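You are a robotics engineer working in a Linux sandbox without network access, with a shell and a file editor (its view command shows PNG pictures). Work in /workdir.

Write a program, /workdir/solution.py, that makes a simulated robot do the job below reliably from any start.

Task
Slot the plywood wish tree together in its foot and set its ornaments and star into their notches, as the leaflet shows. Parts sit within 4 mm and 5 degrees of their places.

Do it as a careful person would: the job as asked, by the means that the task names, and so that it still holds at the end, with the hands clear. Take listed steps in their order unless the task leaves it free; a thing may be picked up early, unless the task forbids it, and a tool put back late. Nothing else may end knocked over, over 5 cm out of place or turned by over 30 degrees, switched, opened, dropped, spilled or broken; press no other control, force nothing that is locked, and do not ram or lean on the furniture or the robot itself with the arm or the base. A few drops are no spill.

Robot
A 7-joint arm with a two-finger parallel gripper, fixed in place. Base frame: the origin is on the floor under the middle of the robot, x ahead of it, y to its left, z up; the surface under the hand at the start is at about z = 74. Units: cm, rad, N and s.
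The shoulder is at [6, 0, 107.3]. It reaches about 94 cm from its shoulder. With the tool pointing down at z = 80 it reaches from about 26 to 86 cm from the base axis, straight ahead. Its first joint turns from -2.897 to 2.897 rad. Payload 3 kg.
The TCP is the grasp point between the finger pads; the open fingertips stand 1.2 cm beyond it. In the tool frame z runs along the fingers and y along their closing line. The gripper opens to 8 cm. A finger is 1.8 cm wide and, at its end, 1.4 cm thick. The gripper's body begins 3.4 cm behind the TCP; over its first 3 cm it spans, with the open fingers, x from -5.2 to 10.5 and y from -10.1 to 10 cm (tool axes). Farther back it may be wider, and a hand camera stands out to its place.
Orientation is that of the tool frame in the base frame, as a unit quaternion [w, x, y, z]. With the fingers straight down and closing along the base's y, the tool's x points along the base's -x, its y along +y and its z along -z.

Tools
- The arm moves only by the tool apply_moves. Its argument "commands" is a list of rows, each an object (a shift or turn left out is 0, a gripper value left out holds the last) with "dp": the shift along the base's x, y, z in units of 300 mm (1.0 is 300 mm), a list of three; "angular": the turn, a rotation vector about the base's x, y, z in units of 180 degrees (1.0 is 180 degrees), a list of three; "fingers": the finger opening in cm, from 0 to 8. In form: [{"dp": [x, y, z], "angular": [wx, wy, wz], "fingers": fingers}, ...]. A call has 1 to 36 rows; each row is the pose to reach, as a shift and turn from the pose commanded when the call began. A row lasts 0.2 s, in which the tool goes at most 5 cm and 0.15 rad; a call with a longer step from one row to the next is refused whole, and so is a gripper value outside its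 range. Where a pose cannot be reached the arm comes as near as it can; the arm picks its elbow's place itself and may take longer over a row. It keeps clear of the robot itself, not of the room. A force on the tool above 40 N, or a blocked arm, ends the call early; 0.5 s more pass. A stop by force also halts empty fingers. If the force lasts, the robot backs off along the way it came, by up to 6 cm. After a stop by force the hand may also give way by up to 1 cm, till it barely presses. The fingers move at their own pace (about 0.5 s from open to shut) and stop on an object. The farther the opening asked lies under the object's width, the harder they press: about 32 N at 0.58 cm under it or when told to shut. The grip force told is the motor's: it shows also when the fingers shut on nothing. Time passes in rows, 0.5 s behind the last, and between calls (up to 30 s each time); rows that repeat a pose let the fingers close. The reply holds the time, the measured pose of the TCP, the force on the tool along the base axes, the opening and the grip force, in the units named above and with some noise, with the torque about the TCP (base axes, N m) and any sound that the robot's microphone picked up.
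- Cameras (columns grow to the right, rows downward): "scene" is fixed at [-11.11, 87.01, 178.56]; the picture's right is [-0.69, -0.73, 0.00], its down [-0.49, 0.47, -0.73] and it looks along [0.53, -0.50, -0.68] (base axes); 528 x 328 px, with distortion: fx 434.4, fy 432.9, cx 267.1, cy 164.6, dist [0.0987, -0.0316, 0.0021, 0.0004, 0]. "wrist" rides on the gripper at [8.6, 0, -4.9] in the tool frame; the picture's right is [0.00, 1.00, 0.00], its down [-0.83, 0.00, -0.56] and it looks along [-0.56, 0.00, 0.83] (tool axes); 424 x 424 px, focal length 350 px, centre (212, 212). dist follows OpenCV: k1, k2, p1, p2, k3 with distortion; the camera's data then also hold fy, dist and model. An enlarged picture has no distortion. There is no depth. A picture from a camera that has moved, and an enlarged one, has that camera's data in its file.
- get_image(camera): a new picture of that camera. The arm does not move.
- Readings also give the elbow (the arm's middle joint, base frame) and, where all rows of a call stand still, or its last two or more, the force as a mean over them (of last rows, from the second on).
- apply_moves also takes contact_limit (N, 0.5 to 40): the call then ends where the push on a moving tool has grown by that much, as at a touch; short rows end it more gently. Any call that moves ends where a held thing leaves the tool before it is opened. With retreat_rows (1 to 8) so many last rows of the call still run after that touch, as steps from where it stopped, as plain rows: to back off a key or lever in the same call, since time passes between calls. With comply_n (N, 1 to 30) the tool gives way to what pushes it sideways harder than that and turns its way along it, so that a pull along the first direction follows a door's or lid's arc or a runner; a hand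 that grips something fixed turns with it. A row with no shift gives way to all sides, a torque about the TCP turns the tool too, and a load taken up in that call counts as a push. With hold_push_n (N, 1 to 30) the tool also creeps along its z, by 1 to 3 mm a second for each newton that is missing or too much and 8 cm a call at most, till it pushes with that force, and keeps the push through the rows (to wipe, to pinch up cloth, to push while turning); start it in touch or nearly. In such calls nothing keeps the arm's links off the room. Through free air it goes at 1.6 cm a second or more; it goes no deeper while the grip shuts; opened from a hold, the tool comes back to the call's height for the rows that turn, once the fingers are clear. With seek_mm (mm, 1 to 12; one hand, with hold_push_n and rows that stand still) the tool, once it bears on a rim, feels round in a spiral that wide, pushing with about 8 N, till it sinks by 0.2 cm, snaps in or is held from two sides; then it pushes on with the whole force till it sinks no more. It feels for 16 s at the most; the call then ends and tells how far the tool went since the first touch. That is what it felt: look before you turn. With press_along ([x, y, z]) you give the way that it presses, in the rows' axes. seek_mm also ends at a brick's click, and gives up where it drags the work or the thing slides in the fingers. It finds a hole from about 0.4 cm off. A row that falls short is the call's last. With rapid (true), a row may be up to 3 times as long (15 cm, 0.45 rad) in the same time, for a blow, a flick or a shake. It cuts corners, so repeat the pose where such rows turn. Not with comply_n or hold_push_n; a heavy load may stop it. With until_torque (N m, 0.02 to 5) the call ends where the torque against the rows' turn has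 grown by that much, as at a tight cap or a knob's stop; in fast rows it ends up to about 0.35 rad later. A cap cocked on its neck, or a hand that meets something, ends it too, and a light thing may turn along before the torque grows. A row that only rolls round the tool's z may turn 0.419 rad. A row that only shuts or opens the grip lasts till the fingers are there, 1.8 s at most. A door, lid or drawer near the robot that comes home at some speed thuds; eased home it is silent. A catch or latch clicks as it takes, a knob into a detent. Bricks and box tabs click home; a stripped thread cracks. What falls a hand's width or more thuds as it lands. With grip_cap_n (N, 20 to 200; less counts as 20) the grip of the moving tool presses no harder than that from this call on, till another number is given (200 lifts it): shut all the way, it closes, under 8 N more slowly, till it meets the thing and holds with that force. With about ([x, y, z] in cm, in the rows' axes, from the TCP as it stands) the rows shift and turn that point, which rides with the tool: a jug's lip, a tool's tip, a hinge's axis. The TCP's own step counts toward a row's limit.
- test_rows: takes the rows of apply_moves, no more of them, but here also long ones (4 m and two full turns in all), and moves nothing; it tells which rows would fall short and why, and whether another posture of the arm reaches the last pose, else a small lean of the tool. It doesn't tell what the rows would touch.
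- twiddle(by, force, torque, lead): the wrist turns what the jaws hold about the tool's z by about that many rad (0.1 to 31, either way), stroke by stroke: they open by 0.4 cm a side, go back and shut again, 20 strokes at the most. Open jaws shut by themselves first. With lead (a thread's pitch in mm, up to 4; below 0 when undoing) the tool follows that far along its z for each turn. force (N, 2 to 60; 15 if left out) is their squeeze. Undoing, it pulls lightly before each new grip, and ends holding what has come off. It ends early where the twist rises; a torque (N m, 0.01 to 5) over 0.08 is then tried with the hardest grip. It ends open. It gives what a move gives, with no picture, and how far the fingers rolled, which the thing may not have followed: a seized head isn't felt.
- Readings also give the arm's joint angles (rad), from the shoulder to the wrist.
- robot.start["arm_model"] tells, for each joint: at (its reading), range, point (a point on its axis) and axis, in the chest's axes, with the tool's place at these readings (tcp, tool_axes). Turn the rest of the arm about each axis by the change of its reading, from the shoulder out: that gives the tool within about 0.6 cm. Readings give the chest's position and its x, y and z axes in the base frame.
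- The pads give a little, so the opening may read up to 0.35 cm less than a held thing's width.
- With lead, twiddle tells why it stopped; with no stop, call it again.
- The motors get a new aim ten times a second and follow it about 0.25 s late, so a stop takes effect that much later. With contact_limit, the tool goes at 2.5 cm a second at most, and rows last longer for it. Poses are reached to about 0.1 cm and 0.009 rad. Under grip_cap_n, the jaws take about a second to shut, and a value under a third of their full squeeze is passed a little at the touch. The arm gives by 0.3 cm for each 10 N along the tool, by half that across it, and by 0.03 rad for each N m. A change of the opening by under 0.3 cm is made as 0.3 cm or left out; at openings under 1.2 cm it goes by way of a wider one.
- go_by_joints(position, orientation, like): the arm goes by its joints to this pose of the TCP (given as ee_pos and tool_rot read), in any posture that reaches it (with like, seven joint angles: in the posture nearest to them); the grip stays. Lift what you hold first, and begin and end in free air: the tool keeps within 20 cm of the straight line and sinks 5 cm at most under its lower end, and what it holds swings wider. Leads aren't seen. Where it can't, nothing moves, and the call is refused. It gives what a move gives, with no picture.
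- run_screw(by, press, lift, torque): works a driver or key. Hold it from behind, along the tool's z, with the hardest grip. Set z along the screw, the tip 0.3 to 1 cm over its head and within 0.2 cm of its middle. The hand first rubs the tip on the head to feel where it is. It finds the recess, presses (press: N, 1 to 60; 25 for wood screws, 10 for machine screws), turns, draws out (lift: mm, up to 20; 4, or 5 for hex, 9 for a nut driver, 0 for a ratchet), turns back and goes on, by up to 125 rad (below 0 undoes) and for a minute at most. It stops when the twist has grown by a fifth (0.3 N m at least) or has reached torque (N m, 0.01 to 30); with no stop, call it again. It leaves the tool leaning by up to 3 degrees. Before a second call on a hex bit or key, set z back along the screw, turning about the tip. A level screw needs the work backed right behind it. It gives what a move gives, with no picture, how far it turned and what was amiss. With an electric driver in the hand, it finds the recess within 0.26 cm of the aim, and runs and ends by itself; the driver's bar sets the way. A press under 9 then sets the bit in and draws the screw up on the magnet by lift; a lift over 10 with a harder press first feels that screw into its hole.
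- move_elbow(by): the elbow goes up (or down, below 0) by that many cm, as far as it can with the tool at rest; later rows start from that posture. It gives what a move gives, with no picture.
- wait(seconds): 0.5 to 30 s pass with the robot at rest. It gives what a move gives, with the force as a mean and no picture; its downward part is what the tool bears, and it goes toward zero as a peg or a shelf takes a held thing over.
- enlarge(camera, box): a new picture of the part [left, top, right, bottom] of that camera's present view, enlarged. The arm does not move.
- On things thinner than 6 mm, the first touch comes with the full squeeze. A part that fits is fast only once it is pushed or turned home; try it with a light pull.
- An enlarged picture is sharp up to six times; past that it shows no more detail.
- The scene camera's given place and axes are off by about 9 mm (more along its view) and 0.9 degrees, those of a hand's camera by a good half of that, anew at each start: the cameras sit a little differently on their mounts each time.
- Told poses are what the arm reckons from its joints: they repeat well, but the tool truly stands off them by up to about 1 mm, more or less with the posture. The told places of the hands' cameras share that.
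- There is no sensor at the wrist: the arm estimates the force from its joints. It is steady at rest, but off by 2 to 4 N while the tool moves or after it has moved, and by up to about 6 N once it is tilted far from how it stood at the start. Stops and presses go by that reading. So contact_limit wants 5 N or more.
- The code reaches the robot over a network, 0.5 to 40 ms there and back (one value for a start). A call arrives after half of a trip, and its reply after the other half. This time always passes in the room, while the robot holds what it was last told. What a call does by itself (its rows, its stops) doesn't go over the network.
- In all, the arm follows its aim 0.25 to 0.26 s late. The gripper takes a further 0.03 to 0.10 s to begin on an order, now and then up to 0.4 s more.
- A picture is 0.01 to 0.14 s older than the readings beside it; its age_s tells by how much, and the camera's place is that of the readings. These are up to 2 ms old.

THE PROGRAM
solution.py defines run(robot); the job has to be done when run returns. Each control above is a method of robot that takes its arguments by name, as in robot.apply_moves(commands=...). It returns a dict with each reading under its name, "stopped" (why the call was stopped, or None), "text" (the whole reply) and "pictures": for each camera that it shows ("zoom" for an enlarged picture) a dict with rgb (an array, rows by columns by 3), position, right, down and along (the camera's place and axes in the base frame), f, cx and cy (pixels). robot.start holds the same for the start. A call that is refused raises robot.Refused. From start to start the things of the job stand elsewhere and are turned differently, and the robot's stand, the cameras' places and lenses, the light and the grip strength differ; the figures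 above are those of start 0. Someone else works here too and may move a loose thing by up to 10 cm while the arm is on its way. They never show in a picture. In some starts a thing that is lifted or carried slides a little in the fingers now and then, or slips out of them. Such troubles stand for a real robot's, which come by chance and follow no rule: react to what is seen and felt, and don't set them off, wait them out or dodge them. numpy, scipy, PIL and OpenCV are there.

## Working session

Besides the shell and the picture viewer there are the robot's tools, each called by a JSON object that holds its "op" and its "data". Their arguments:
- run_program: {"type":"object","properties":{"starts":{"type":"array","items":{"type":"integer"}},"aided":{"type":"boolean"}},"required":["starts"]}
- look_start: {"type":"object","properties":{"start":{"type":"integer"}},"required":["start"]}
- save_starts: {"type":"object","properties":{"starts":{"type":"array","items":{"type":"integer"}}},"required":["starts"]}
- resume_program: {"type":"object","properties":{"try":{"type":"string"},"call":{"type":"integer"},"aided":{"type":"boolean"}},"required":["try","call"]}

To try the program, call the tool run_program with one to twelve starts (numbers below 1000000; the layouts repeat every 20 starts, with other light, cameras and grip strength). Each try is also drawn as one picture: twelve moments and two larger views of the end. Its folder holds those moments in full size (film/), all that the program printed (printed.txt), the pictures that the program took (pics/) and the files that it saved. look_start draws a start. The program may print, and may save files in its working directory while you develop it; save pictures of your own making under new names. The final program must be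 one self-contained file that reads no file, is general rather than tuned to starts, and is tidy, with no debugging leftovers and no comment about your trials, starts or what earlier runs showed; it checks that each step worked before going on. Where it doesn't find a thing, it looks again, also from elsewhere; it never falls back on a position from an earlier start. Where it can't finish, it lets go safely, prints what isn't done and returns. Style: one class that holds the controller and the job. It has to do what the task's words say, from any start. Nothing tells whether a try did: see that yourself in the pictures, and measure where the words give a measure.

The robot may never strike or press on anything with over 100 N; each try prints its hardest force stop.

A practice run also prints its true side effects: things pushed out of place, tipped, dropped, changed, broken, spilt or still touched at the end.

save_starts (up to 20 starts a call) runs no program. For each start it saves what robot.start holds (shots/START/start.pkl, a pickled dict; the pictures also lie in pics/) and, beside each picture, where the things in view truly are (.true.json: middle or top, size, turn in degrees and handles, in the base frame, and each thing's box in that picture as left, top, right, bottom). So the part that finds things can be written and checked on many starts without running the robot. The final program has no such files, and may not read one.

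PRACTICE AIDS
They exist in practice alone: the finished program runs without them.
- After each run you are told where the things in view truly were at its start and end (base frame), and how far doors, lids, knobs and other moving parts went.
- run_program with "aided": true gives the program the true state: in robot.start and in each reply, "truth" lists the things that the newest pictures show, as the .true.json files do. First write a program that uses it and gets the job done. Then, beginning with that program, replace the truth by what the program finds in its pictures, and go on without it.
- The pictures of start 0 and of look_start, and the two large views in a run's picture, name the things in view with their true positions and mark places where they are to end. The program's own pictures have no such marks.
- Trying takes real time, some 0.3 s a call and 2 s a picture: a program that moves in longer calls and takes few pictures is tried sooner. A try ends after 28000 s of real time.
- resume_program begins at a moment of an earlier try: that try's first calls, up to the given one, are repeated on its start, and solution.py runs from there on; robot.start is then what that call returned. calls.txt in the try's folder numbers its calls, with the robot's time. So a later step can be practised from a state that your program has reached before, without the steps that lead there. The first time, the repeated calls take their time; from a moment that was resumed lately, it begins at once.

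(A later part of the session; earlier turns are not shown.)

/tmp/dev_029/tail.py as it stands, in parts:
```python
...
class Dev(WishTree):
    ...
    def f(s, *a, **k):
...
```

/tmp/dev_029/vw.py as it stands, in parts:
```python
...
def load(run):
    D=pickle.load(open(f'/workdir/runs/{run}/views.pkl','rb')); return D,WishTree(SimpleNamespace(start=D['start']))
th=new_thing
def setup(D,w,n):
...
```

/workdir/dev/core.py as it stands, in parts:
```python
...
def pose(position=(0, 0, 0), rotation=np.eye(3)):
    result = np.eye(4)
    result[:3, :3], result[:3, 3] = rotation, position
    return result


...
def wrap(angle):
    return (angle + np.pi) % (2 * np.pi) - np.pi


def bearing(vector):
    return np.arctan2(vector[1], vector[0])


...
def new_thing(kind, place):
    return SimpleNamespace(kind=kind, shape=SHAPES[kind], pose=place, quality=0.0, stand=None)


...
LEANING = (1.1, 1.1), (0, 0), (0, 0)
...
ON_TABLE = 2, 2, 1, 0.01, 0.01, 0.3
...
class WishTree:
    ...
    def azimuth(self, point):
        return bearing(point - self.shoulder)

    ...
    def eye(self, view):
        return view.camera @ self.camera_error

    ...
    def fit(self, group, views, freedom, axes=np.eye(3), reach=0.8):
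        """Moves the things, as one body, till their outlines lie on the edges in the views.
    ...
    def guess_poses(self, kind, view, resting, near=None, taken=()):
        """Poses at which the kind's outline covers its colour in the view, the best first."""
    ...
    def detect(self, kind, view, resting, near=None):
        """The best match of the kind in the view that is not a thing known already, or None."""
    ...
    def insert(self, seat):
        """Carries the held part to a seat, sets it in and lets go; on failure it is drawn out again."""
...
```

```bash
cd /workdir && cat dev/p0_arm.py dev/p2_vision.py
```

```text
class NoWay(RuntimeError):
    """The arm cannot get to a pose, or not in the posture that it has."""


class WishTree:
    """The controller and the job. A step that fails raises RuntimeError and is taken up again."""

    def __init__(self, robot):
        self.robot, self.reading = robot, robot.start
        self.aim = self.tool()
        self.opening = 8.0

        model = robot.start['arm_model']
        chest = pose(robot.start['chest position'], np.transpose(robot.start['chest axes']))
        self.rest_angles = np.array(model['at'])
        self.joint_axes = np.array(model['axis']) @ chest[:3, :3].T
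        self.joint_points = apply(chest, model['point'])
        self.rest_tool = chest @ pose(model['tcp'], np.transpose(model['tool_axes']))
        self.joint_limits = np.transpose(model['range']) + [[0.12], [-0.12]]
        self.joint_limits[0, 3] = 0.72  # Below this the elbow is all but straight.
        self.shoulder, self.least_bend = self.joint_points[0], WRIST_BENDS[0]
        self.hand_cloud = np.vstack([apply(place, shape.cloud) for shape, place in HAND])

        self.camera_in_tool = inverse(self.aim) @ self.camera_pose(robot.start['pictures']['wrist'])
        self.camera_error = np.eye(4)
        self.table, self.table_tint = 74.0, None
        self.random = np.random.default_rng(0)

        self.things, self.overview, self.foot = [], [], None
        self.held = self.in_hand = self.grip = None
        self.trouble_spot, self.tree_in_doubt = None, False
        self.homes, self.tried_grips = {}, []
        self.steps = [[SimpleNamespace(kind=kind, offset=offset, gates=gates, on_tree=True,
                                       part=None, checked=False)
                       for kind, offset, gates in step] for step in STEPS]
        self.seats = list(chain(*self.steps))

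    # ------------------------------------------------------------------ the arm

    def tool(self):
        w, x, y, z = self.reading['tool_rot']
        return pose(self.reading['ee_pos'], Rotation.from_quat([x, y, z, w]).as_matrix())

    def azimuth(self, point):
        return bearing(point - self.shoulder)

    def stance(self, tool):
        """A tool pose as position, lean from straight down, and heading within the wrist's range."""
        axis = np.cross(-UP, tool[:3, 2])
        lean = axis / (np.linalg.norm(axis) + 1e-9) * np.arccos(np.clip(-tool[2, 2], -1, 1))
        middle = self.azimuth(tool[:3, 3]) + np.pi / 4
        return np.r_[tool[:3, 3], lean, middle + wrap(bearing(rotation_matrix(-lean) @ -tool[:3, 0]) - middle)]

    def awkwardness(self, tool):
        """How far the hand is turned from looking away from the robot."""
        return abs(self.stance(tool)[6] - self.azimuth(tool[:3, 3]) - 0.3)

    def forward(self, angles):
        """The tool's pose at these joint angles, and each joint's axis and a point on it."""
        frame, axes, points = np.eye(4), [], []
        for angle, axis, point in zip(angles - self.rest_angles, self.joint_axes, self.joint_points):
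            axes.append(frame[:3, :3] @ axis)
            points.append(apply(frame, point))
            rotation = rotation_matrix(axis * angle)
            frame = frame @ pose(point - rotation @ point, rotation)
        return frame @ self.rest_tool, axes, points

    def posture(self, tool):
        """Plain joint angles that reach the pose with room to spare, or None."""
        ahead = self.azimuth(tool[:3, 3])
        slack = 0.06 * bool(self.held)  # A part seldom sits in the fingers quite as planned.
        limits = self.joint_limits + [[-slack], [slack]]
        angles = np.clip([ahead, 0.2, 0, 1.8, 0, 1.0, ahead - self.stance(tool)[6]], *limits)
        for _ in range(40):
            frame, axes, points = self.forward(angles)
            miss = np.r_[(tool - frame)[:3, 3] / 30, rotation_vector(tool[:3, :3] @ frame[:3, :3].T)]
            if np.linalg.norm(miss) < 0.002:
                return angles if angles[5] > self.least_bend - 3 * slack else None
            slopes = np.c_[np.cross(axes, frame[:3, 3] - points) / 30, axes]
            step = slopes @ np.linalg.solve(slopes.T @ slopes + 0.001 * np.eye(6), miss)
            angles = np.clip(angles + step * min(1, 0.4 / np.abs(step).max()), *limits)
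        return None

    def gap(self, points, padding, others):
        """The least distance between padded points and the things; 3 cm and more count alike."""
        least = 3.0
        for thing in others:
            local = apply(inverse(thing.pose), points)
            beyond = np.abs(local[:, 2]) - thing.shape.half
            near = (beyond < 4) & (np.abs(local - thing.shape.centre).max(1) < thing.shape.radius + 4)
            if near.any():
                sides = np.c_[outline_distance(thing.shape, local[near]), beyond[near]]
                distance = np.linalg.norm(np.maximum(sides, 0), axis=1) + np.minimum(sides.max(1), 0)
                least = min(least, (distance - padding[near]).min())
        return least

    def hand_points(self, opening, load=None):
        """Points in the tool frame on the hand and on a load that it holds, and the padding of each."""
        clouds = [apply(finger.pose, FINGER.cloud) for finger in self.fingers(np.eye(4), opening)]
        if load:
            clouds.append(apply(self.in_hand, load.shape.cloud))
        points = np.vstack([self.hand_cloud, *clouds])
        return points, PADDING * (np.arange(len(points)) < len(self.hand_cloud))

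    def clearance(self, tool, opening, spared=(), load=None):
        """How far the hand and its load keep off the table and all but the spared things."""
        points, padding = self.hand_points(opening, load)
        points = apply(tool, points)
        others = [thing for thing in self.things if thing is not load and not among(thing, spared)]
        return min((points[:, 2] - padding).min() - self.table, self.gap(points, padding, others))

    def line(self, start, goal, pace=4.0, short=False):
        """Poses, one a row, that ease from one pose to the other at up to `pace` cm a row.

        The hand turns within the wrist's range or, if so told, the short way round.
        """
        first = self.stance(start)
        change = self.stance(goal) - first
        if short:
            change[6] = wrap(change[6])
        turning = np.linalg.norm(change[3:6]) + abs(change[6])
        count = int(np.ceil(np.pi / 2 * max(np.linalg.norm(change[:3]) / pace, turning / 0.13, 1e-3)))
        stances = first + change * (1 - np.cos(np.arange(1, count + 1) * np.pi / count))[:, None] / 2
        return [pose(s[:3], rotation_matrix(s[3:6])) @ turn('z', s[6]) @ DOWNWARD for s in stances]

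    def rows(self, poses):
        """The poses as the robot's rows: shifts and turns from the pose last commanded."""
        rows, turned = [], np.zeros(3)
        for target in poses:
            short = rotation_vector(target @ inverse(self.aim)) / np.pi
            long = short * (1 - 2 / (np.linalg.norm(short) + 1e-9))
            turned = min(short, long, key=lambda vector: np.linalg.norm(vector - turned))
            rows.append({'dp': ((target - self.aim)[:3, 3] / 30).tolist(), 'angular': turned.tolist(),
                         'fingers': self.opening})
        return rows

    def arrive(self, goal):
        """Takes in the reply to a move; raises if the arm was stopped, fell short or lost its load."""
        off, stopped = inverse(goal) @ self.tool(), self.reading['stopped']
        astray = np.linalg.norm(off[:3, 3]) > 1.0 or np.linalg.norm(rotation_vector(off)) > 0.06
        self.aim = self.tool() if stopped or astray else goal
        if self.held:
            if stopped:  # Let the fingers settle before they are read.
                self.reading = self.robot.apply_moves(commands=self.rows([self.aim] * 3))
            self.held.pose = self.tool() @ self.in_hand
            if self.reading['width'] < 0.4:
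                self.lose(self.held)
        if stopped:
            raise RuntimeError(stopped)
        if astray:
            raise NoWay('the arm fell short of its pose')

    def follow(self, poses, rest=1):
        """Runs through the poses and rests at the last for so many rows."""
        poses = list(poses) + [poses[-1]] * rest
        for first in range(0, len(poses), 20):
            batch = poses[first:first + 20]
            self.reading = self.robot.apply_moves(commands=self.rows(batch))
            self.arrive(batch[-1])

    def move(self, goal, pace=1.0, rest=1):
        self.follow(self.line(self.aim, goal, pace, short=True), rest)

    def feel(self, poses, **control):
        """Runs through the poses under one of the robot's force controls, and eases off where that ends."""
        self.reading = self.robot.apply_moves(commands=self.rows(poses), **control)
        self.reading = self.robot.apply_moves(commands=self.rows([shifted(self.aim, 0.6 * UP)] * 3))
        self.aim = self.tool()

    def set_fingers(self, opening):
        self.opening = float(opening)
        self.follow([self.aim], rest=3)

    def drawn_in(self, tool, extra):
        """The pose, drawn toward the shoulder as far as reaching it takes, and by `extra` more."""
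        inward = np.append((self.shoulder - tool[:3, 3])[:2], 0)
        for distance in np.arange(0, np.linalg.norm(inward) - 32, 2.0):
            if self.posture(shifted(tool, inward / np.linalg.norm(inward) * distance)) is not None:
                return shifted(tool, inward / np.linalg.norm(inward) * (distance + extra))
        return tool

    def routes(self, goal):
        """Ways to the goal that keep clear of the known things, the plainest and lowest first."""
        opening = self.opening if self.held is None else self.reading['width']
        ends = [self.aim, goal]
        end_gaps = [self.clearance(end, opening, load=self.held) for end in ends]

        def clear(first, last, growth):
            return all(self.clearance(tool, opening, load=self.held)
                       >= min(1.5, *(gap - 0.3 + growth * np.linalg.norm((tool - end)[:3, 3])
                                     for gap, end in zip(end_gaps, ends)))
                       for tool in self.line(first, last, pace=2.5))

        if clear(*ends, 0.1):
            yield self.line(*ends)
        for extra, asides, growth in ((0, 1, 0.1), (5, 1, 0.1), (0, 9, 0.06), (12, 1, 0.1), (0, 9, 0.01)):
            for height in (10, 15, 20, 26, 32, 38, 44):
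                corners = []
                for end in ends:
                    rise = UP * max(0, self.table + height - end[2, 3])
                    options = (self.drawn_in(shifted(end, rise + aside), extra) for aside in SIDEWAYS[:asides])
                    corners += islice((corner for corner in options if clear(end, corner, growth)), 1)
                if len(corners) == 2 and clear(*corners, growth):
                    yield self.line(self.aim, corners[0]) + self.line(*corners) + self.line(corners[1], goal)

    def in_reach(self, poses):
        reply = self.robot.test_rows(commands=self.rows([poses[k] for k in thin_out(len(poses), 30)]))
        return 'fall short' not in reply['text']

    def perch(self, azimuth, heading, pitch=0.7):
        """A pose high over the table's near part, where the arm is free and at its ease."""
        return (pose(self.shoulder * (1, 1, 0)) @ turn('z', azimuth) @ pose((39, 0, self.table + 44))
                @ turn('z', heading - azimuth) @ turn('y', CAMERA_PITCH - pitch) @ DOWNWARD)

    def rise(self):
        """Takes the hand up into free air, by a way that the arm's present posture allows."""
        above = self.perch(self.azimuth(self.aim[:3, 3]), self.stance(self.aim)[6])
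        lifted = (shifted(self.aim, UP * (self.table + height - self.aim[2, 3]) + aside)
                  for height, aside in product((44, 36, 30), SIDEWAYS))
        for goal in chain([above], lifted):
            for route in islice(self.routes(goal), 2):
                if self.in_reach(route):
                    return self.follow(route)
        raise NoWay('no way up into free air')

    def unwind(self, goal):
        """Takes the arm high up, and there by its joints into the plainest posture over the goal."""
        with suppress(NoWay):
            self.rise()
        start, ahead = np.array(self.reading['joint angles']), self.azimuth(goal[:3, 3])
        plain = np.clip([ahead, -0.45, 0, 2.3, 0, 1.0, ahead - self.stance(goal)[6]], *self.joint_limits)
        shares = np.linspace(0, 1, int(np.abs(plain - start).max() / 0.5) + 2)[1:, None]
        for arch in 0, 0.3, 0.6:
            postures = start + shares * (plain - start) - arch * np.sin(np.pi * shares) * np.eye(7)[3]
            tools = [self.forward(angles)[0] for angles in postures]
            if all(tool[2, 3] > min(self.table + 35, self.aim[2, 3])
                   and self.clearance(tool, 8, load=self.held) > 2.5 for tool in tools):
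                with suppress(self.robot.Refused):
                    for angles, tool in zip(postures, tools):
                        x, y, z, w = Rotation.from_matrix(tool[:3, :3]).as_quat()
                        self.reading = self.robot.go_by_joints(position=tool[:3, 3].tolist(),
                                                               orientation=[w, x, y, z], like=angles.tolist())
                        self.arrive(tool)
                return

    def travel(self, goal, then=()):
        """Goes to the goal round the known things, in a posture that also reaches the poses `then`."""
        angles = self.reading['joint angles']
        twisted = not self.held and (abs(angles[2]) > 1.0 or angles[5] < 0.1)
        for attempt in range(3):
            if attempt or twisted:
                self.unwind(goal)
            route = next((way for way in islice(self.routes(goal), 10) if self.in_reach(way + list(then))), None)
            if route:
                with suppress(NoWay):
                    return self.follow(route, rest=2)
        raise NoWay('found no free way for the arm')

    # ------------------------------------------------------------------ seeing

    def camera_pose(self, picture):
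        axes = np.c_[picture['right'], picture['down'], picture['along']]
        return pose(picture['position'], Rotation.from_matrix(axes).as_matrix())

    def make_view(self, picture):
        """A wrist picture with what is needed to measure in it."""
        camera = self.camera_pose(picture)
        tool = camera @ inverse(self.camera_in_tool)
        rgb = cv2.GaussianBlur(picture['rgb'].astype(np.float32), (0, 0), 0.6)
        if self.table_tint is None:
            codes = colour_code(rgb).reshape(-1, 3)
            self.table_tint = np.median(codes[(codes > (0.06, 0.06, 4.2)).all(1), :2], axis=0)
        return SimpleNamespace(rgb=rgb, camera=camera, tool=tool, f=picture['f'],
                               centre=np.array([picture['cx'], picture['cy']]) - 0.5,
                               fingers=self.fingers(tool, self.reading['width']))

    def fingers(self, tool, opening):
        side = pose((0, opening / 2, 0), [[0, 0, 1], [1, 0, 0], [0, 1, 0]])
        return [SimpleNamespace(shape=FINGER, pose=tool @ turn('z', angle) @ side) for angle in (0, np.pi)]

    def eye(self, view):
        return view.camera @ self.camera_error

    def project(self, view, points):
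        seen = apply(inverse(self.eye(view)), points)
        return view.centre + view.f * seen[..., :2] / np.maximum(seen[..., 2:], 0.1)

    def rays(self, view, pixels):
        return np.c_[(pixels - view.centre) / view.f, np.ones(len(pixels))] @ self.eye(view)[:3, :3].T

    def visible(self, view, points, own):
        """Which points lie in the picture with no other known thing in front of them."""
        pixels = self.project(view, points)
        seen = ((pixels > 5) & (pixels < np.array(view.rgb.shape[1::-1]) - 6)).all(1)
        for other in self.things + view.fingers:
            local = inverse(other.pose)
            origin = apply(local, self.eye(view)[:3, 3])
            ray = apply(local, points) - origin
            passing = np.linalg.norm(np.cross(ray, other.shape.centre - origin), axis=1)
            if other is not own and (passing < (other.shape.radius + 1) * np.linalg.norm(ray, axis=1)).any():
                faces = (other.shape.half + 0.12) * np.array([[-1], [1]])
                enter, leave = np.clip((faces - origin[2]) / (ray[:, 2] + 1e-9), 0, 1)
                within = origin + np.linspace(enter, leave, 7)[..., None] * ray
                seen &= (enter == leave) | (outline_distance(other.shape, within) > 0.04).all(0)
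        return seen

    def codes(self, view):
        """The view's colour codes less those of the table."""
        codes = colour_code(view.rgb) - np.append(self.table_tint, 0).astype(np.float32)
        table = np.abs(codes[..., :2]).max(-1) < 0.05
        codes[..., 2] -= np.median(codes[table, 2] if table.mean() > 0.1 else codes[..., 2])
        return codes

    def find_edges(self, thing, view, reach):
        """Looks up to `reach` to both sides of the thing's outline for the edge of its face.

        Gives the outline points in sight, their normals in the picture, the edge's offset along
        these in pixels (NaN where there is none) and the pixels per cm; None if too little shows.
        """
        shape = thing.shape
        sight = apply(inverse(thing.pose), self.eye(view)[:3, 3]) - shape.centre
        if abs(sight[2]) < 0.2 * np.linalg.norm(sight):
            return None

        def on_face(points, side=np.sign(sight[2])):
            return apply(thing.pose, np.c_[points, np.full(len(points), side * shape.half)])

        deep = shape.inner[outline_distance(shape, shape.inner) < -min(reach, 0.1 * shape.radius)]
        inner = on_face(deep[thin_out(len(deep), 300)])
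        inner = inner[self.visible(view, inner, thing)]
        chosen = np.flatnonzero(self.visible(view, on_face(shape.rim - 0.08 * shape.normals), thing))
        if len(inner) < 8 or len(chosen) < 15:
            return None
        chosen = chosen[thin_out(len(chosen), 300)]
        rim, normals = shape.rim[chosen], shape.normals[chosen]
        points = on_face(rim)
        pixels = self.project(view, points)
        along = self.project(view, on_face(rim + 0.01 * normals[:, ::-1] * (-1, 1))) - pixels
        along /= np.linalg.norm(along, axis=1, keepdims=True) + 1e-9
        outward = along[:, ::-1] * (1, -1) * -np.sign(sight[2])
        scale = view.f / np.linalg.norm(sight)

        colour, tolerance = map(np.array, COLOURS[thing.kind])
        codes = colour_code(sample(view.rgb, self.project(view, inner)[None])[0])
        fitting = likeness(codes[:, :2] - self.table_tint, colour[:2], np.maximum(tolerance[:2], 0.15)) > 0.15
        if fitting.mean() < 0.25:
            return points, outward, np.full(len(points), np.nan), scale
        nearest = np.linalg.norm(points[:, None] - inner[fitting], axis=-1).argsort(1)[:, :15]
        colour = np.median(codes[fitting][nearest], axis=1, keepdims=True)

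        span = max(reach * scale, 2.5)
        step = max(1.0, span / 16)
        offsets = np.arange(-np.ceil(span / step) - 3, np.ceil(span / step) + 4) * step
        line = pixels[:, None] + offsets[:, None] * outward[:, None]

        def scan(line):
            profile = np.mean([sample(view.rgb, line + side * along[:, None]) for side in (-1, 0, 1)], axis=0)
            codes = colour_code(profile)
            change = (((codes[:, 4:-2] - codes[:, 2:-4]) / tolerance) ** 2).sum(-1)
            return profile, likeness(codes, colour, tolerance * (1, 1, 1.5)), change / (change + 1.5)

        profile, alike, sharp = scan(line)
        score = (alike[:, :-6] + alike[:, 1:-5]) / 2 * sharp * (1 - 0.3 * np.abs(offsets[3:-3]) / span)
        if COLOURS[thing.kind] is WOOD:
            # A block's side wall looks like its top, so the top's edge needs the wall's edge behind it.
            wall = ((self.project(view, on_face(rim, -np.sign(sight[2]))) - pixels) * outward).sum(1)
            behind = scan(line + (wall[:, None] * outward)[:, None])[2]
            score *= np.where(((wall > 1) & (wall < 2 * span + 2))[:, None], behind, 1)
        best = score.argmax(1)

        window = profile[np.arange(len(best))[:, None], best[:, None] + np.arange(1, 7)]
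        opponent = window @ np.array([[1, 0, 0.12], [-1, 1, 0.12], [0, -1, 0.12]])
        departure = np.linalg.norm(opponent - opponent[:, :1], axis=-1)
        departure /= departure.max(1, keepdims=True) + 1e-6
        after = np.maximum((departure > 0.5).argmax(1), 1)
        low, high = (departure[np.arange(len(best)), after + k] for k in (-1, 0))
        found = offsets[best + after] + step * (0.5 - low) / np.maximum(high - low, 1e-6)
        return points, outward, np.where(score.max(1) > 0.12, found, np.nan), scale

    def fit(self, group, views, freedom, axes=np.eye(3), reach=0.8):
        """Moves the things, as one body, till their outlines lie on the edges in the views.

        Gives the share of the visible outline that was matched.
        """
        pivot = middle_of(group[0])
        frame = np.kron(np.eye(2), axes)
        stiffness = frame @ np.diag(np.power(freedom, -2.0)) @ frame.T
        moved, quality = np.zeros(6), 0.0
        for span in np.maximum(reach * np.array([1, 1, 0.6, 0.35, 0.2, 0.1, 0.05]), 0.06):
            rows, shown = [np.zeros((0, 9))], 0
            for view in views:
                eye = self.eye(view)
                for edges in filter(None, (self.find_edges(thing, view, span) for thing in group)):
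                    points, outward, miss, scale = edges
                    seen = apply(inverse(eye), points)
                    slope = np.c_[outward, -(outward * seen[:, :2]).sum(1) / seen[:, 2]]
                    slope = slope @ eye[:3, :3].T * view.f / seen[:, 2:]
                    limits = np.tile([max(0.4, 0.012 * scale), span * scale], (len(miss), 1))
                    rows.append(np.c_[slope, np.cross(points - pivot, slope), miss, limits][np.isfinite(miss)])
                    shown += len(miss)
            rows = np.vstack(rows)
            if len(rows) < 12:
                return 0.0
            slopes, (misses, noise, window) = rows[:, :6], rows[:, 6:].T
            step = np.zeros(6)
            for narrowing in (0.6, 0.4, 0.25, 0.15):
                width = np.maximum(2 * noise, narrowing * window)
                weighted = slopes.T * 0.15 / noise ** 2 / (1 + ((misses - slopes @ step) / width) ** 2) ** 2
                step = np.linalg.solve(weighted @ slopes + stiffness, weighted @ misses - stiffness @ moved)
            motion = pose(pivot + step[:3], rotation_matrix(step[3:])) @ pose(-pivot)
            moved, pivot = moved + step, pivot + step[:3]
            for thing in group:
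                thing.pose = motion @ thing.pose
            quality = (np.abs(misses - slopes @ step) < 3 * noise).sum() / shown
        return quality

    def in_sight(self, thing, view):
        edges = self.find_edges(thing, view, 0.1)
        return edges is not None and len(edges[0]) > 0.2 * min(300, len(thing.shape.rim))

    def solve_camera(self, foot, sightings, top, play):
        """Finds how the camera truly sits on the hand, and the table's height; gives the misfit.

        A sighting is the camera's told pose, the foot's pose in it, and how doubtful that is. The foot's
        top is known to lie at the height `top`, give or take `play`.
        """
        start = level(foot.pose, top - foot.shape.half)

        def unpack(x):
            return pose(x[:3], rotation_matrix(x[3:6])), shifted(start, x[6:9]) @ turn('z', x[9])

        def misfit(x):
            error, place = unpack(x)
            gaps = [(inverse(place) @ camera @ error @ seen, doubt) for camera, seen, doubt in sightings]
            return np.concatenate([x[:6] / (0.6, 0.6, 1.2, 0.01, 0.01, 0.01), [x[8] / play],
                                   *(np.r_[gap[:3, 3] / 0.06, rotation_vector(gap) / 0.002] / doubt
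                                     for gap, doubt in gaps)])

        solution = least_squares(misfit, np.zeros(10), loss='soft_l1', f_scale=1.5)
        self.camera_error, foot.pose = unpack(solution.x)
        self.table = foot.pose[2, 3] - foot.shape.half
        return np.sqrt(np.mean(solution.fun ** 2))

    def guess_poses(self, kind, view, resting, near=None, taken=()):
        """Poses at which the kind's outline covers its colour in the view, the best first."""
        shape, eye = SHAPES[kind], self.eye(view)[:3, 3]
        codes, (hue, tolerance) = self.codes(view), COLOURS[kind]
        colour = np.max([likeness(codes, np.multiply(hue, shade), tolerance) for shade in SHADES.get(kind, [1])],
                        axis=0).astype(np.float32)
        for other in taken:
            rim = np.c_[other.shape.outline, np.zeros(len(other.shape.outline))]
            both = [self.project(view, apply(other.pose, rim + (0, 0, z * other.shape.half))) for z in (-1, 1)]
            cv2.fillPoly(colour, [np.clip(both[0], -999, 999).astype(np.int32)], 0)
            cv2.fillPoly(colour, [np.clip(both[1], -999, 999).astype(np.int32)], 0)
        seeds = np.argwhere(cv2.blur(colour, (3, 3)) > 0.6)[:, ::-1]
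        if len(seeds) < 20:
            return []
        random = self.random
        rim = thin_out(len(shape.rim), 50)
        margin = min(0.25 + 0.03 * shape.radius, 0.6) * shape.normals[rim]
        probes = np.vstack([shape.rim[rim] - margin, shape.inner[thin_out(len(shape.inner), 30)],
                            shape.rim[rim] + margin]) - shape.centre[:2]
        signs = np.where(np.arange(len(probes)) < len(probes) - len(rim), 1 / 80, -1 / 65)
        low, high = np.array([(-np.inf, np.inf)] * 3 + list(resting)).T

        def place(guesses):
            turns = Rotation.from_euler('ZXZ', guesses[:, 2:5]).as_matrix()
            depth = ((shape.outline - shape.centre[:2]) @ turns[:, 2, :2].T).min(0)
            face = shape.half * np.where(turns[:, 2, 2] > 0.8, 1, 0)
            height = self.table + guesses[:, 5] - depth + shape.half * np.abs(turns[:, 2, 2]) + face
            rays = self.rays(view, guesses[:, :2])
            centres = eye + rays * ((height - eye[2]) / np.minimum(rays[:, 2], -0.02))[:, None]
            return turns, centres

        count = 20000 if resting is FALLEN else 6000
        guesses = np.c_[seeds[random.integers(len(seeds), size=count)], random.uniform(-np.pi, np.pi, count),
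                        random.uniform(low[3:], high[3:], (count, 3))]
        if resting is FALLEN:
            guesses[::2, 3] *= 0.15
        for spread in (1, 0.6, 0.35, 0.2, 0):
            turns, centres = place(guesses)
            points = centres[:, None] + probes @ turns[:, :, :2].transpose(0, 2, 1)
            scores = sample(colour, self.project(view, points)) @ signs
            if near is not None:
                scores -= np.linalg.norm(centres[:, :2] - near[0][:2], axis=1) > near[1]
            order = np.argsort(-scores)
            if spread:
                cells = np.round(np.c_[centres[:, :2] / shape.radius * 3, guesses[:, 2] + guesses[:, 4]][order])
                kept = order[np.sort(np.unique(cells, axis=0, return_index=True)[1])[:40]]
                pixel = 0.15 * shape.radius * view.f / np.linalg.norm(centres[kept] - eye, axis=1)
                jitter = np.c_[pixel, pixel, np.tile([0.2, 0.15, 0.2, 0.5], (len(kept), 1))] * spread
                trials = guesses[kept] + jitter * random.normal(size=(60, len(kept), 6))
                guesses = np.clip(np.vstack([guesses[kept], *trials]), low, high)
        poses = []
        for k in order[scores[order] > max(0.15, 0.6 * scores.max())][:600]:
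            facing = np.sign(turns[k, :, 2] @ (eye - centres[k]))
            found = pose(centres[k], turns[k]) @ pose(-shape.centre - (0, 0, facing * shape.half))
            if all(np.linalg.norm(centres[k] - centre) > 0.5 * shape.radius
                   or abs(turns[k, :, 0] @ across) < 0.9 for _, centre, across in poses):
                poses.append((found, centres[k], turns[k, :, 0]))
        return [found for found, _, _ in poses[:4]]

    def detect(self, kind, view, resting, near=None):
        """The best match of the kind in the view that is not a thing known already, or None."""
        freedom = FREE if resting is FALLEN else UPRIGHT if resting is STANDING else ON_TABLE
        taken = [thing for thing in self.things
                 if COLOURS[thing.kind] == COLOURS[kind] or (kind, thing.kind) == ('parcel', 'leaflet')]
        best = None
        for guess in self.guess_poses(kind, view, resting, near, taken):
            thing = new_thing(kind, guess)
            thing.quality = self.fit([thing], [view], freedom, reach=0.25 + 0.05 * thing.shape.radius)
            rim = apply(thing.pose, np.c_[thing.shape.rim, np.full(len(thing.shape.rim), thing.shape.half)])
            if self.visible(view, rim, thing).mean() > 0.45 and (best is None or thing.quality > best.quality):
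                best = thing
        return best
```

```bash
cd /workdir && cat dev/vw.py && cat dev/tail.py && ls runs 2>/dev/null | tail -3; ls | head -50; cat dev/lg.sh
```

```text
import sys,pickle; sys.path.insert(0,'/workdir/dev')
from core import *
np.set_printoptions(precision=2,suppress=True,linewidth=200)
def load(run):
    D=pickle.load(open(f'/workdir/runs/{run}/views.pkl','rb')); return D,WishTree(SimpleNamespace(start=D['start']))
th=new_thing
def setup(D,w,n):
    e=D['views'][n]; w.reading=dict(w.reading,width=e['width']); w.camera_error=e['err']; w.table=e['table']; w.table_tint=e['tint'] if e['tint'] is not None else D['views'][-1]['tint']
    w.things=[th(*t) for t in e['things']]; v=w.make_view(e['pic']); fitted=[]
    for g in e['fits']:
        for k,p in g:
            c=[t for t in w.things if t.kind==k]; t=min(c,key=lambda t:np.linalg.norm((t.pose-p)[:3,3])) if c else th(k,p)
            t.pose=p
            if not any(t is x for x in fitted): fitted.append(t)
    return v,fitted
def draw(w,v,things,sc=1.4):
    im=cv2.resize(v.rgb.astype('u1'),None,fx=sc,fy=sc,interpolation=cv2.INTER_CUBIC)
    for t in things:
        e=w.find_edges(t,v,0.08) if t.kind in COLOURS else None
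        if e is None: continue
        for a,m in zip(w.project(v,e[0]),e[2]): cv2.circle(im,tuple(np.round((a+.5)*sc-.5).astype(int)),1,(0,255,255) if abs(m)<max(1.2,.036*e[3]) else (255,0,255),-1)
    return np.ascontiguousarray(im[...,::-1])
if __name__=='__main__':
    ims=[]
    for a in sys.argv[2:]:
        run,n=a.split(':') if ':' in a else (sys.argv[1],a); D,w=load(run); v,f=setup(D,w,int(n)); im=draw(w,v,f or w.things,1.2 if len(sys.argv)<6 else 0.95); cv2.putText(im,a,(3,14),0,.5,(0,255,255),1); ims.append(im)
    H=max(i.shape[0] for i in ims); W=max(i.shape[1] for i in ims); ims=[cv2.copyMakeBorder(i,0,H-i.shape[0],0,W-i.shape[1],0) for i in ims]
    n=min(4,len(ims))
    while len(ims)%n: ims.append(ims[0]*0)
    cv2.imwrite('/workdir/dev/m.png',np.vstack([np.hstack(ims[k:k+n]) for k in range(0,len(ims),n)]))


# ---- development logging
import pickle as _pk, time as _tm, traceback as _tb
np.set_printoptions(precision=2, suppress=True, linewidth=200)
DROPS, NDROPS, SEED = [], 0, 0
class Dev(WishTree):
    def __init__(s, robot):
        s.f = open('log.txt', 'w'); s.n = 0; s.depth = 0; s.quiet = 0; s.views = []; s.lined = np.eye(4)
        super().__init__(robot)
        s.rng = np.random.default_rng(int(robot.start['pictures']['wrist']['rgb'].sum()) + SEED); s.carry = 0
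        s.drops = [str(k) for k in s.rng.permutation(DROPS)[:NDROPS]]
    def pick(s, *a):
        s.carry = 1
        try: super().pick(*a)
        finally: s.carry = 0
    def log(s, *a):
        print('%4.0f' % s.reading['time'], ' ' * s.depth, *a, file=s.f, flush=True)
    def make_view(s, pic):
        v = super().make_view(pic); v.n = s.n; s.n += 1
        s.views.append(dict(pic=pic, width=s.reading['width'], things=[(t.kind, t.pose) for t in s.things], err=s.camera_error, tint=s.table_tint, table=s.table, fits=[]))
        return v
    def detect(s, kind, view, *a, **k):
        s.quiet += 1; r = super().detect(kind, view, *a, **k); s.quiet -= 1
        if r is not None and r.quality > 0.45: s.log('detect', kind, 'v%d' % view.n, '%.2f' % r.quality, r.pose[:3, 3])
        return r
    def fit(s, group, views, *a, **k):
        b = group[0].pose; q = super().fit(group, views, *a, **k)
        if not s.quiet and a[0] is not SLID and (q > 0.55 or a[0] is not IN_SLOT):
            g = group[0]; c = g.shape.centre
            d = np.linalg.norm(apply(g.pose, c) - apply(b, c)); r = np.degrees(np.linalg.norm(rotation_vector(g.pose @ inverse(b))))
            s.log('fit' if d > 0.25 or r > 2 or q < 0.72 else '  ok', g.kind + '+' * (len(group) > 1), 'v%d' % views[0].n, '%.2f' % q, g.pose[:3, 3], 'd%.2f r%.1f' % (d, r))
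            s.views[views[0].n]['fits'].append([(t.kind, t.pose) for t in group])
        return q
    def follow(s, poses, rest=1):
        if s.held and s.held.kind in s.drops and len(poses) > 12 and s.carry == 0:
            s.drops.remove(s.held.kind); k = int(s.rng.integers(1, len(poses) - 3)); poses = list(poses)
            if k > 12: super().follow(poses[:k - 12], 0); poses = poses[k - 12:]; k = 12
            rows = s.rows(poses[:k + 3])
            for r in rows[k:]: r['fingers'] = min(8, s.reading['width'] + 1.2)
            s.reading = s.robot.apply_moves(commands=rows); s.aim = s.tool(); s.log('FORCED DROP', s.held.kind, np.array(s.reading['ee_pos']))
            poses = [s.aim] * 3
        try: super().follow(poses, rest)
        finally:
            r = s.reading
            s.log('  at', np.array(r['ee_pos']), 'e', (s.tool() - poses[-1])[:3, 3], (1000 * rotation_vector(s.tool() @ inverse(poses[-1]))).astype(int), 'F', r['ft_force'], 'w', r['width'], *(['q', np.array(r['joint angles'])] if len(poses) > 6 else []), r['stopped'] or '')
    def feel(s, poses, **k):
        am = s.robot.apply_moves; first = []
        r = am(commands=s.rows(poses), **k); s.log('FEEL', np.array(r['ee_pos']), r['ft_force'], r['text'][:200].replace('\n', ' '))
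        s.reading = am(commands=s.rows([shifted(s.aim, 0.6 * UP)] * 3)); s.aim = s.tool()
    def line_up(s, seat):
        s.lined = super().line_up(seat); return s.lined
    def in_reach(s, poses):
        reply = s.robot.test_rows(commands=s.rows([poses[k] for k in thin_out(len(poses), 30)]))
        if 'fall short' in reply['text']: s.log('TEST', reply['text'])
        return 'fall short' not in reply['text']
def _wrap(name):
    orig = getattr(Dev, name)
    def f(s, *a, **k):
        s.log('>' + name, *[getattr(x, 'kind', None) or ('w%.1f/%.0f' % (x.width, np.degrees(np.arctan2(-x.tool[2, 2], -x.tool[1, 2]))) if hasattr(x, 'opening') else '%.2f' % x if isinstance(x, float) else '') for x in a]); s.depth += 1
        try:
            r = orig(s, *a, **k)
            if name == 'sink': s.log('<sink', 'x %.2f z %.2f yaw %.3f h %.2f' % (r[0][0, 3], r[0][2, 3], rotation_vector(r[0])[1], (s.held.pose - a[0])[2, 3]), 'aim', (inverse(s.lined) @ a[0])[[0, 2], 3])
            if isinstance(r, (float, bool, np.bool_)): s.log('<' + name, round(float(r), 2))
            return r
        except RuntimeError as e:
            if not hasattr(e, 'told'): s.log('!!', name, e); e.told = 1
            raise
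        finally: s.depth -= 1
    setattr(Dev, name, f)
for _n in 'survey calibrate solve_camera read_rack examine turn_tree pick insert enter check_seat put_down sink shove feel_top unwind search search_seat lying_places_ recover verify lay_down find_tree put_back'.split():
    if hasattr(WishTree, _n): _wrap(_n)
def run(robot):
    d = Dev(robot)
    try: d.run()
    except Exception:
        print(_tb.format_exc().splitlines()[-1]); open('trace.txt', 'w').write(_tb.format_exc())
    print('filled', ''.join(x.kind[:2] + ' ' if x.part else '-- ' for x in d.seats))
    _pk.dump(dict(views=d.views, start=robot.start, things=[(t.kind, t.pose) for t in d.things]), open('views.pkl', 'wb'))
035_start154
035_start155
035_start156
dev
pics
runs
shots
solution.py
start0
# usage: lg.sh run [from-time] [to-time]
awk -v a=${2:-0} -v b=${3:-99999} '$1+0>=a && $1+0<=b' /workdir/runs/$1/log.txt | grep -v "   at \|TEST\|>sink\|${X:-   ok }" | sed 's/\([^ ]\)  */\1 /g; s/\[ /[/g; s/ \]/]/g' | cut -c1-${W:-120}
```

```bash
cd /workdir && for r in 035_start147 035_start149 028_start127 028_start134 034_start151; do echo == $r; grep -n "leaflet" runs/$r/log.txt | head -6 | cut -c1-130; done; cat > /tmp/lf.py <<'E'
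import sys; sys.path.insert(0,'/workdir/dev')
from vw import *
import glob,os
for run in sys.argv[1:]:
    try: D,w=load(run)
    except Exception as e: print(run,'x'); continue
    V=D['views']
    # first calibrated view
    k=next((i for i,e in enumerate(V) if not np.allclose(e['err'],np.eye(4))),None)
    if k is None: continue
    ov=[i for i in range(k) if V[i]['pic']['rgb'].shape[0]==424 and abs(V[i]['pic']['f']-V[0]['pic']['f'])<1 and V[i]['pic']['position'][2]>115 and any(t[0]=='foot' for t in V[i]['things'])]
    out=[]
    for i in ov[:6]:
        v,_=setup(D,w,i); w.camera_error=V[k]['err']; w.table=V[k]['table']
        w.things=[th(*t) for t in V[k]['things'] if t[0] in('foot','light','dark')]
        foot=w.things[0] if w.things[0].kind=='foot' else [t for t in w.things if t.kind=='foot'][0]
        m=w.detect('leaflet',v,LEANING,(foot.pose[:3,3],45))
        out.append('--' if m is None else '%.2f(%.0f,%.0f,%.0f)'%(m.quality,*m.pose[:3,3]))
    print(run,' '.join(out))
E
OMP_NUM_THREADS=1 python3 /tmp/lf.py 035_start147 035_start149 034_start151 034_start138 034_start139 034_start140 034_start142 034_start143 028_start127 028_start134
```

```text
== 035_start147
12:  22   detect leaflet v1 0.47 [110.13  27.01  87.81]
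== 035_start149
12:  21   detect leaflet v1 0.46 [61.82 78.87 88.67]
13:  21   detect leaflet v5 0.61 [84.68 81.5  87.36]
== 028_start127
11:  21   detect leaflet v1 0.46 [113.29  29.37  87.25]
12:  21   detect leaflet v5 0.49 [104.07  19.73  87.19]
== 028_start134
11:  19   detect leaflet v1 0.59 [88.34 21.55 87.58]
== 034_start151
11:  22   detect leaflet v1 0.65 [87.06 46.85 87.56]
12:  22   detect leaflet v5 0.47 [87.6  46.98 86.79]
035_start147 0.75(90,23,86) 0.00(70,20,87) -- -- 0.20(89,17,88) 0.00(64,13,87)
035_start149 0.30(58,74,88) 0.00(48,52,87) 0.07(30,73,87) -- 0.06(61,59,87) --
034_start151 1.00(87,55,87) 0.00(59,42,87) 0.10(37,78,88) -- 0.17(86,43,87) --
034_start138 0.92(91,25,88) 0.00(64,19,87) 0.15(78,44,87) 0.00(60,28,87) 0.02(73,0,88) --
034_start139 0.98(93,31,87) 0.00(67,19,87) 0.11(89,55,87) -- 0.17(95,2,87) --
034_start140 0.99(84,33,88) 0.99(71,33,88) 0.35(74,39,89) 0.00(57,39,87) -- --
034_start142 1.00(90,27,88) 0.00(63,26,87) 0.36(80,35,88) 0.00(61,36,87) 0.00(68,7,87) 0.00(65,6,87)
034_start143 0.89(89,22,88) 1.00(76,23,88) 0.36(80,29,89) 0.00(63,35,87) 0.04(88,-4,87) --
028_start127 0.48(112,29,87) 0.00(62,24,87) -- -- 0.51(103,20,87) --
028_start134 0.97(88,29,87) 0.00(62,25,87) 0.00(60,46,87) -- 0.39(88,12,88) 0.00(61,12,87)
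```

```bash
cd /workdir && python3 dev/vw.py x 035_start149:1 035_start149:3 035_start149:5 028_start127:1 028_start127:3 028_start127:5 && grep -i -h "leaflet" runs/028_start127/*.txt runs/035_start149/*.txt | head; ls runs/035_start149; ls shots | head -30; python3 - <<'E'
import json,glob
for s in (7,9):
    for f in glob.glob(f'/workdir/shots/{s}/**/*scene*.true.json',recursive=True):
        d=json.load(open(f))
        for t in (d if isinstance(d,list) else d.get('things',d)):
            if 'leaf' in str(t) or 'foot' in str(t)[:40]: print(s,t)
E
```

```text
  21   detect leaflet v1 0.46 [113.29  29.37  87.25]
  21   detect leaflet v5 0.49 [104.07  19.73  87.19]
  21   detect leaflet v1 0.46 [61.82 78.87 88.67]
  21   detect leaflet v5 0.61 [84.68 81.5  87.36]
calls.txt
film
film.png
log.txt
pics
printed.txt
solution.py
views.pkl
0
1
10
11
12
13
14
15
16
17
18
19
2
3
4
5
6
7
8
9
7 {'name': 'tree foot', 'centre': [71.9, 33.2, 75.3], 'size': [14.0, 14.0, 2.6], 'yaw': -85.0, 'tilt': 0, 'foot_top_z': [74.0, 76.6], 'box': [171, 186, 231, 228]}
9 {'name': 'tree foot', 'centre': [45.7, 65.5, 75.3], 'size': [14.0, 14.0, 2.6], 'yaw': -35.0, 'tilt': 0, 'foot_top_z': [74.0, 76.6], 'box': [287, 134, 365, 200]}
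```

View /workdir/dev/m.png

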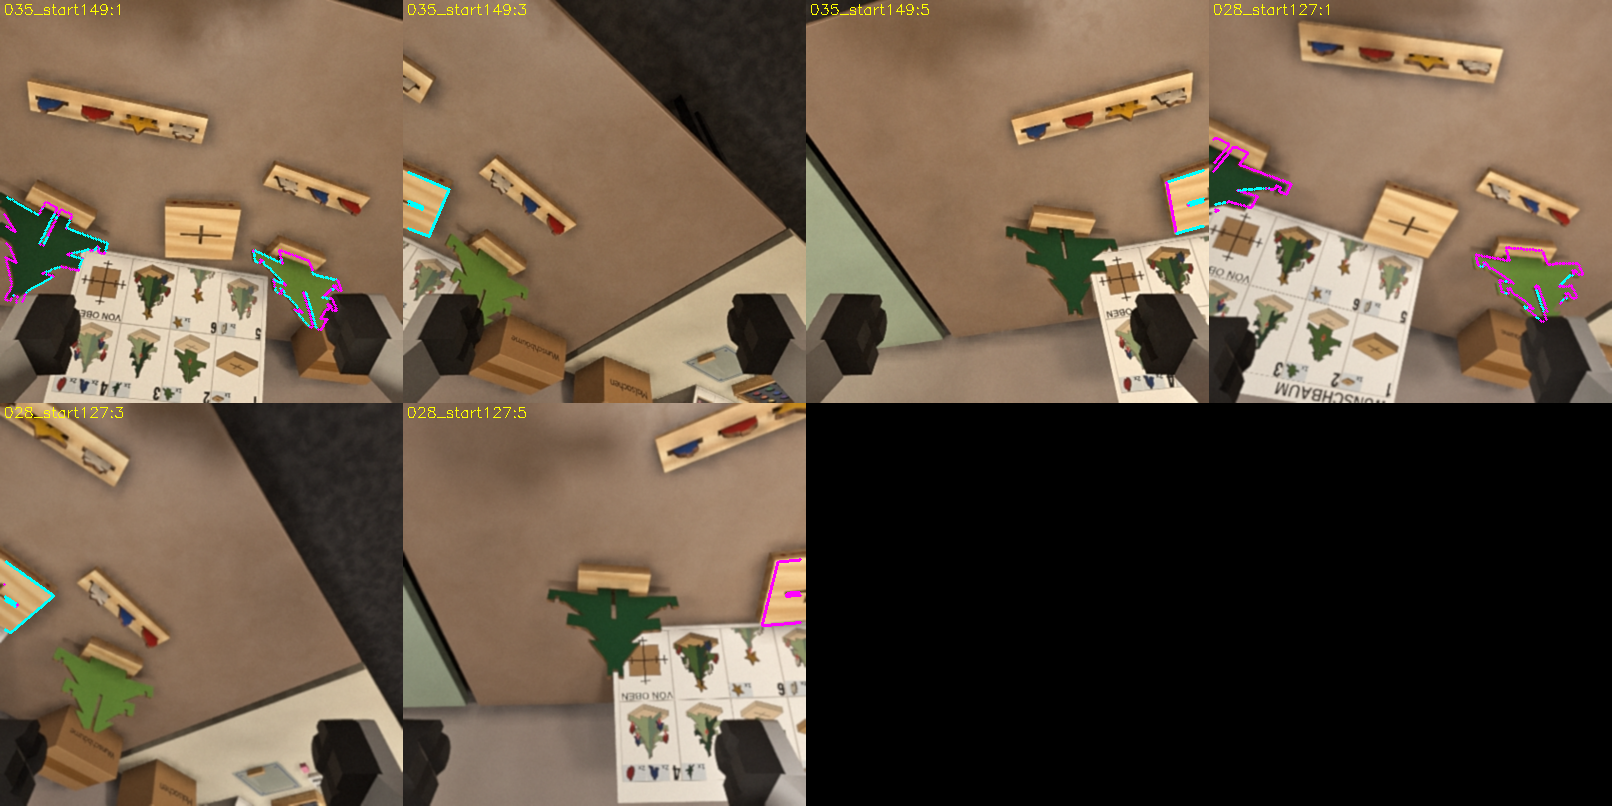

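```bash
cd /workdir && cat > /tmp/lf.py <<'E'
import sys; sys.path.insert(0,'/workdir/dev')
from vw import *
import glob,os,time
for run in sys.argv[1:]:
    try: D,w=load(run)
    except Exception as e: print(run,'x'); continue
    V=D['views']
    k=next((i for i,e in enumerate(V) if not np.allclose(e['err'],np.eye(4)) and any(t[0]=='holder' for t in e['things'])),None)
    if k is None: continue
    ov=[i for i in range(k) if V[i]['pic']['rgb'].shape[0]==424 and abs(V[i]['pic']['f']-V[0]['pic']['f'])<1 and V[i]['pic']['position'][2]>115 and any(t[0]=='foot' for t in V[i]['things'])][:6]
    views=[setup(D,w,i)[0] for i in ov][::2]
    w.camera_error=V[k]['err']; w.table=V[k]['table']
    w.things=[th(*t) for t in V[k]['things'] if t[0] in('foot','light','dark','holder')]
    foot=[t for t in w.things if t.kind=='foot'][0]
    out=[]; t0=time.time()
    for v in views:
        for g in w.guess_poses('leaflet',v,LEANING,(foot.pose[:3,3],45)):
            t=new_thing('leaflet',g); w.fit([t],views,ON_TABLE,reach=3); q=w.fit([t],views,ON_TABLE,reach=1.0)
            rel=t.pose[:3,3]-foot.pose[:3,3]
            out.append((q,'%.2f(%.0f,%.0f,%.0f|%.0f %.0f)'%(q,*t.pose[:3,3],np.linalg.norm(rel[:2]),np.degrees(wrap(bearing(rel)-w.azimuth(foot.pose[:3,3]))))))
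    print(run,' '.join(o[1] for o in sorted(out,reverse=True)[:4]),'%.1fs'%(time.time()-t0),flush=True)
E
ls -d runs/035_* runs/034_* runs/028_* | xargs -n1 basename | xargs -P 4 -n 4 env OMP_NUM_THREADS=1 python3 /tmp/lf.py | sort
```

```text
028_start126 0.87(84,31,88|34 -20) 0.87(84,31,88|34 -20) 0.46(86,14,88|37 -48) 0.22(83,31,87|33 -21) 5.5s
028_start127 0.97(88,20,88|21 -65) 0.47(88,12,88|27 -79) 0.35(112,29,88|40 -32) 0.22(88,16,87|23 -73) 6.0s
028_start128 0.93(51,80,87|21 -17) 0.93(51,80,87|21 -17) 0.63(73,86,87|42 -33) 0.56(40,71,87|7 0) 7.4s
028_start129 0.98(60,77,87|19 -20) 0.65(83,81,87|40 -36) 0.41(62,81,89|22 -17) 0.24(55,80,87|17 -2) 7.4s
028_start130 0.99(63,73,87|19 -18) 0.59(86,76,87|40 -35) 0.31(64,74,89|20 -17) 0.17(72,61,87|24 -57) 5.9s
028_start131 0.99(87,54,87|38 -30) 0.99(87,54,87|38 -30) 0.59(74,53,88|24 -26) 0.30(91,60,89|43 -24) 4.0s
028_start132 1.00(55,84,88|20 -6) 0.49(54,82,83|18 -5) 0.29(53,81,89|16 -6) 0.20(50,80,89|15 2) 5.7s
028_start133 0.93(92,23,87|19 -9) 0.54(112,33,86|41 1) 0.31(80,30,82|12 35) 0.26(92,23,88|19 -10) 4.3s
028_start134 0.90(88,29,87|20 -35) 0.90(88,29,87|20 -35) 0.46(88,12,88|29 -72) 0.46(103,39,88|36 -17) 5.8s
028_start135 1.00(97,18,87|23 -37) 0.52(98,9,87|27 -56) 0.34(90,13,88|18 -59) 0.32(104,21,87|28 -29) 8.0s
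028_start136 0.93(84,23,88|23 25) 0.93(84,23,88|23 25) 0.50(90,41,89|40 43) 0.23(85,22,88|23 23) 6.9s
028_start137 0.99(86,33,88|18 -11) 0.63(104,24,88|36 -31) 0.39(105,19,87|37 -40) 0.19(78,34,89|10 5) 7.9s
034_start138 0.97(91,25,88|24 12) 0.65(105,14,88|35 -14) 0.55(60,4,87|14 -144) 0.23(77,43,88|29 62) 4.9s
034_start139 1.00(94,31,87|22 -9) 0.28(93,31,88|22 -9) 0.24(95,3,87|33 -67) 0.20(89,33,87|19 1) 6.4s
034_start140 0.94(84,33,88|21 18) 0.94(84,33,88|21 18) 0.79(105,26,87|37 -10) 0.38(70,47,88|27 66) 5.3s
034_start142 0.99(91,27,87|23 16) 0.99(91,27,87|23 16) 0.70(112,17,87|40 -11) 0.38(91,10,88|21 -30) 5.9s
034_start143 1.00(90,22,88|22 17) 1.00(90,22,88|22 17) 0.78(104,12,87|33 -10) 0.34(78,38,88|28 63) 5.3s
034_start144 1.00(61,77,88|21 -34) 0.37(64,83,88|27 -26) 0.34(61,77,87|22 -34) 0.23(58,71,88|16 -47) 6.3s
034_start145 0.97(92,18,87|21 6) 0.69(94,35,88|32 34) 0.36(82,32,88|22 52) 0.25(92,18,88|21 5) 6.0s
034_start146 0.86(84,31,88|34 -20) 0.86(84,31,88|34 -20) 0.45(86,14,88|37 -48) 0.19(82,48,86|39 5) 6.7s
034_start150 1.00(63,73,87|19 -18) 1.00(63,73,87|19 -18) 0.64(87,77,88|41 -34) 0.48(72,94,85|40 -2) 7.4s
034_start151 1.00(87,55,87|38 -30) 0.60(86,46,88|36 -43) 0.24(89,63,87|42 -20) 0.20(83,55,90|34 -28) 4.9s
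034_start152 1.00(56,83,87|20 -8) 0.45(60,91,89|29 -5) 0.29(39,70,84|5 89) 0.28(54,80,88|17 -8) 4.2s
035_start141 0.77(91,16,87|39 -38) 0.77(91,16,87|39 -38) 0.50(100,35,87|49 -13) 0.24(87,29,87|35 -18) 4.9s
035_start147 0.90(87,21,89|19 -64) 0.40(110,31,87|38 -29) 0.25(93,16,88|27 -67) 0.20(84,21,90|18 -72) 5.2s
035_start148 0.67(50,78,88|18 -20) 0.63(72,84,87|40 -35) 0.47(57,95,87|36 -7) 0.38(42,71,85|8 -11) 5.8s
035_start149 0.88(60,78,88|19 -19) 0.77(84,83,88|42 -35) 0.46(73,66,87|27 -58) 0.25(58,74,88|15 -25) 3.9s
035_start153 0.76(91,23,89|18 -9) 0.46(111,33,87|40 1) 0.24(94,25,85|22 -6) 0.18(110,13,89|38 -28) 7.1s
035_start154 0.64(86,29,88|18 -36) 0.41(103,39,88|36 -16) 0.24(88,13,87|28 -71) 0.21(85,29,89|18 -37) 6.0s
035_start155 0.65(95,19,88|20 -39) 0.40(101,20,91|26 -32) 0.31(101,19,86|25 -34) 0.28(92,14,88|19 -55) 3.6s
035_start156 0.77(103,13,87|38 -3) 0.62(83,23,89|23 27) 0.62(83,23,89|23 27) 0.51(106,23,86|44 9) 3.5s
```

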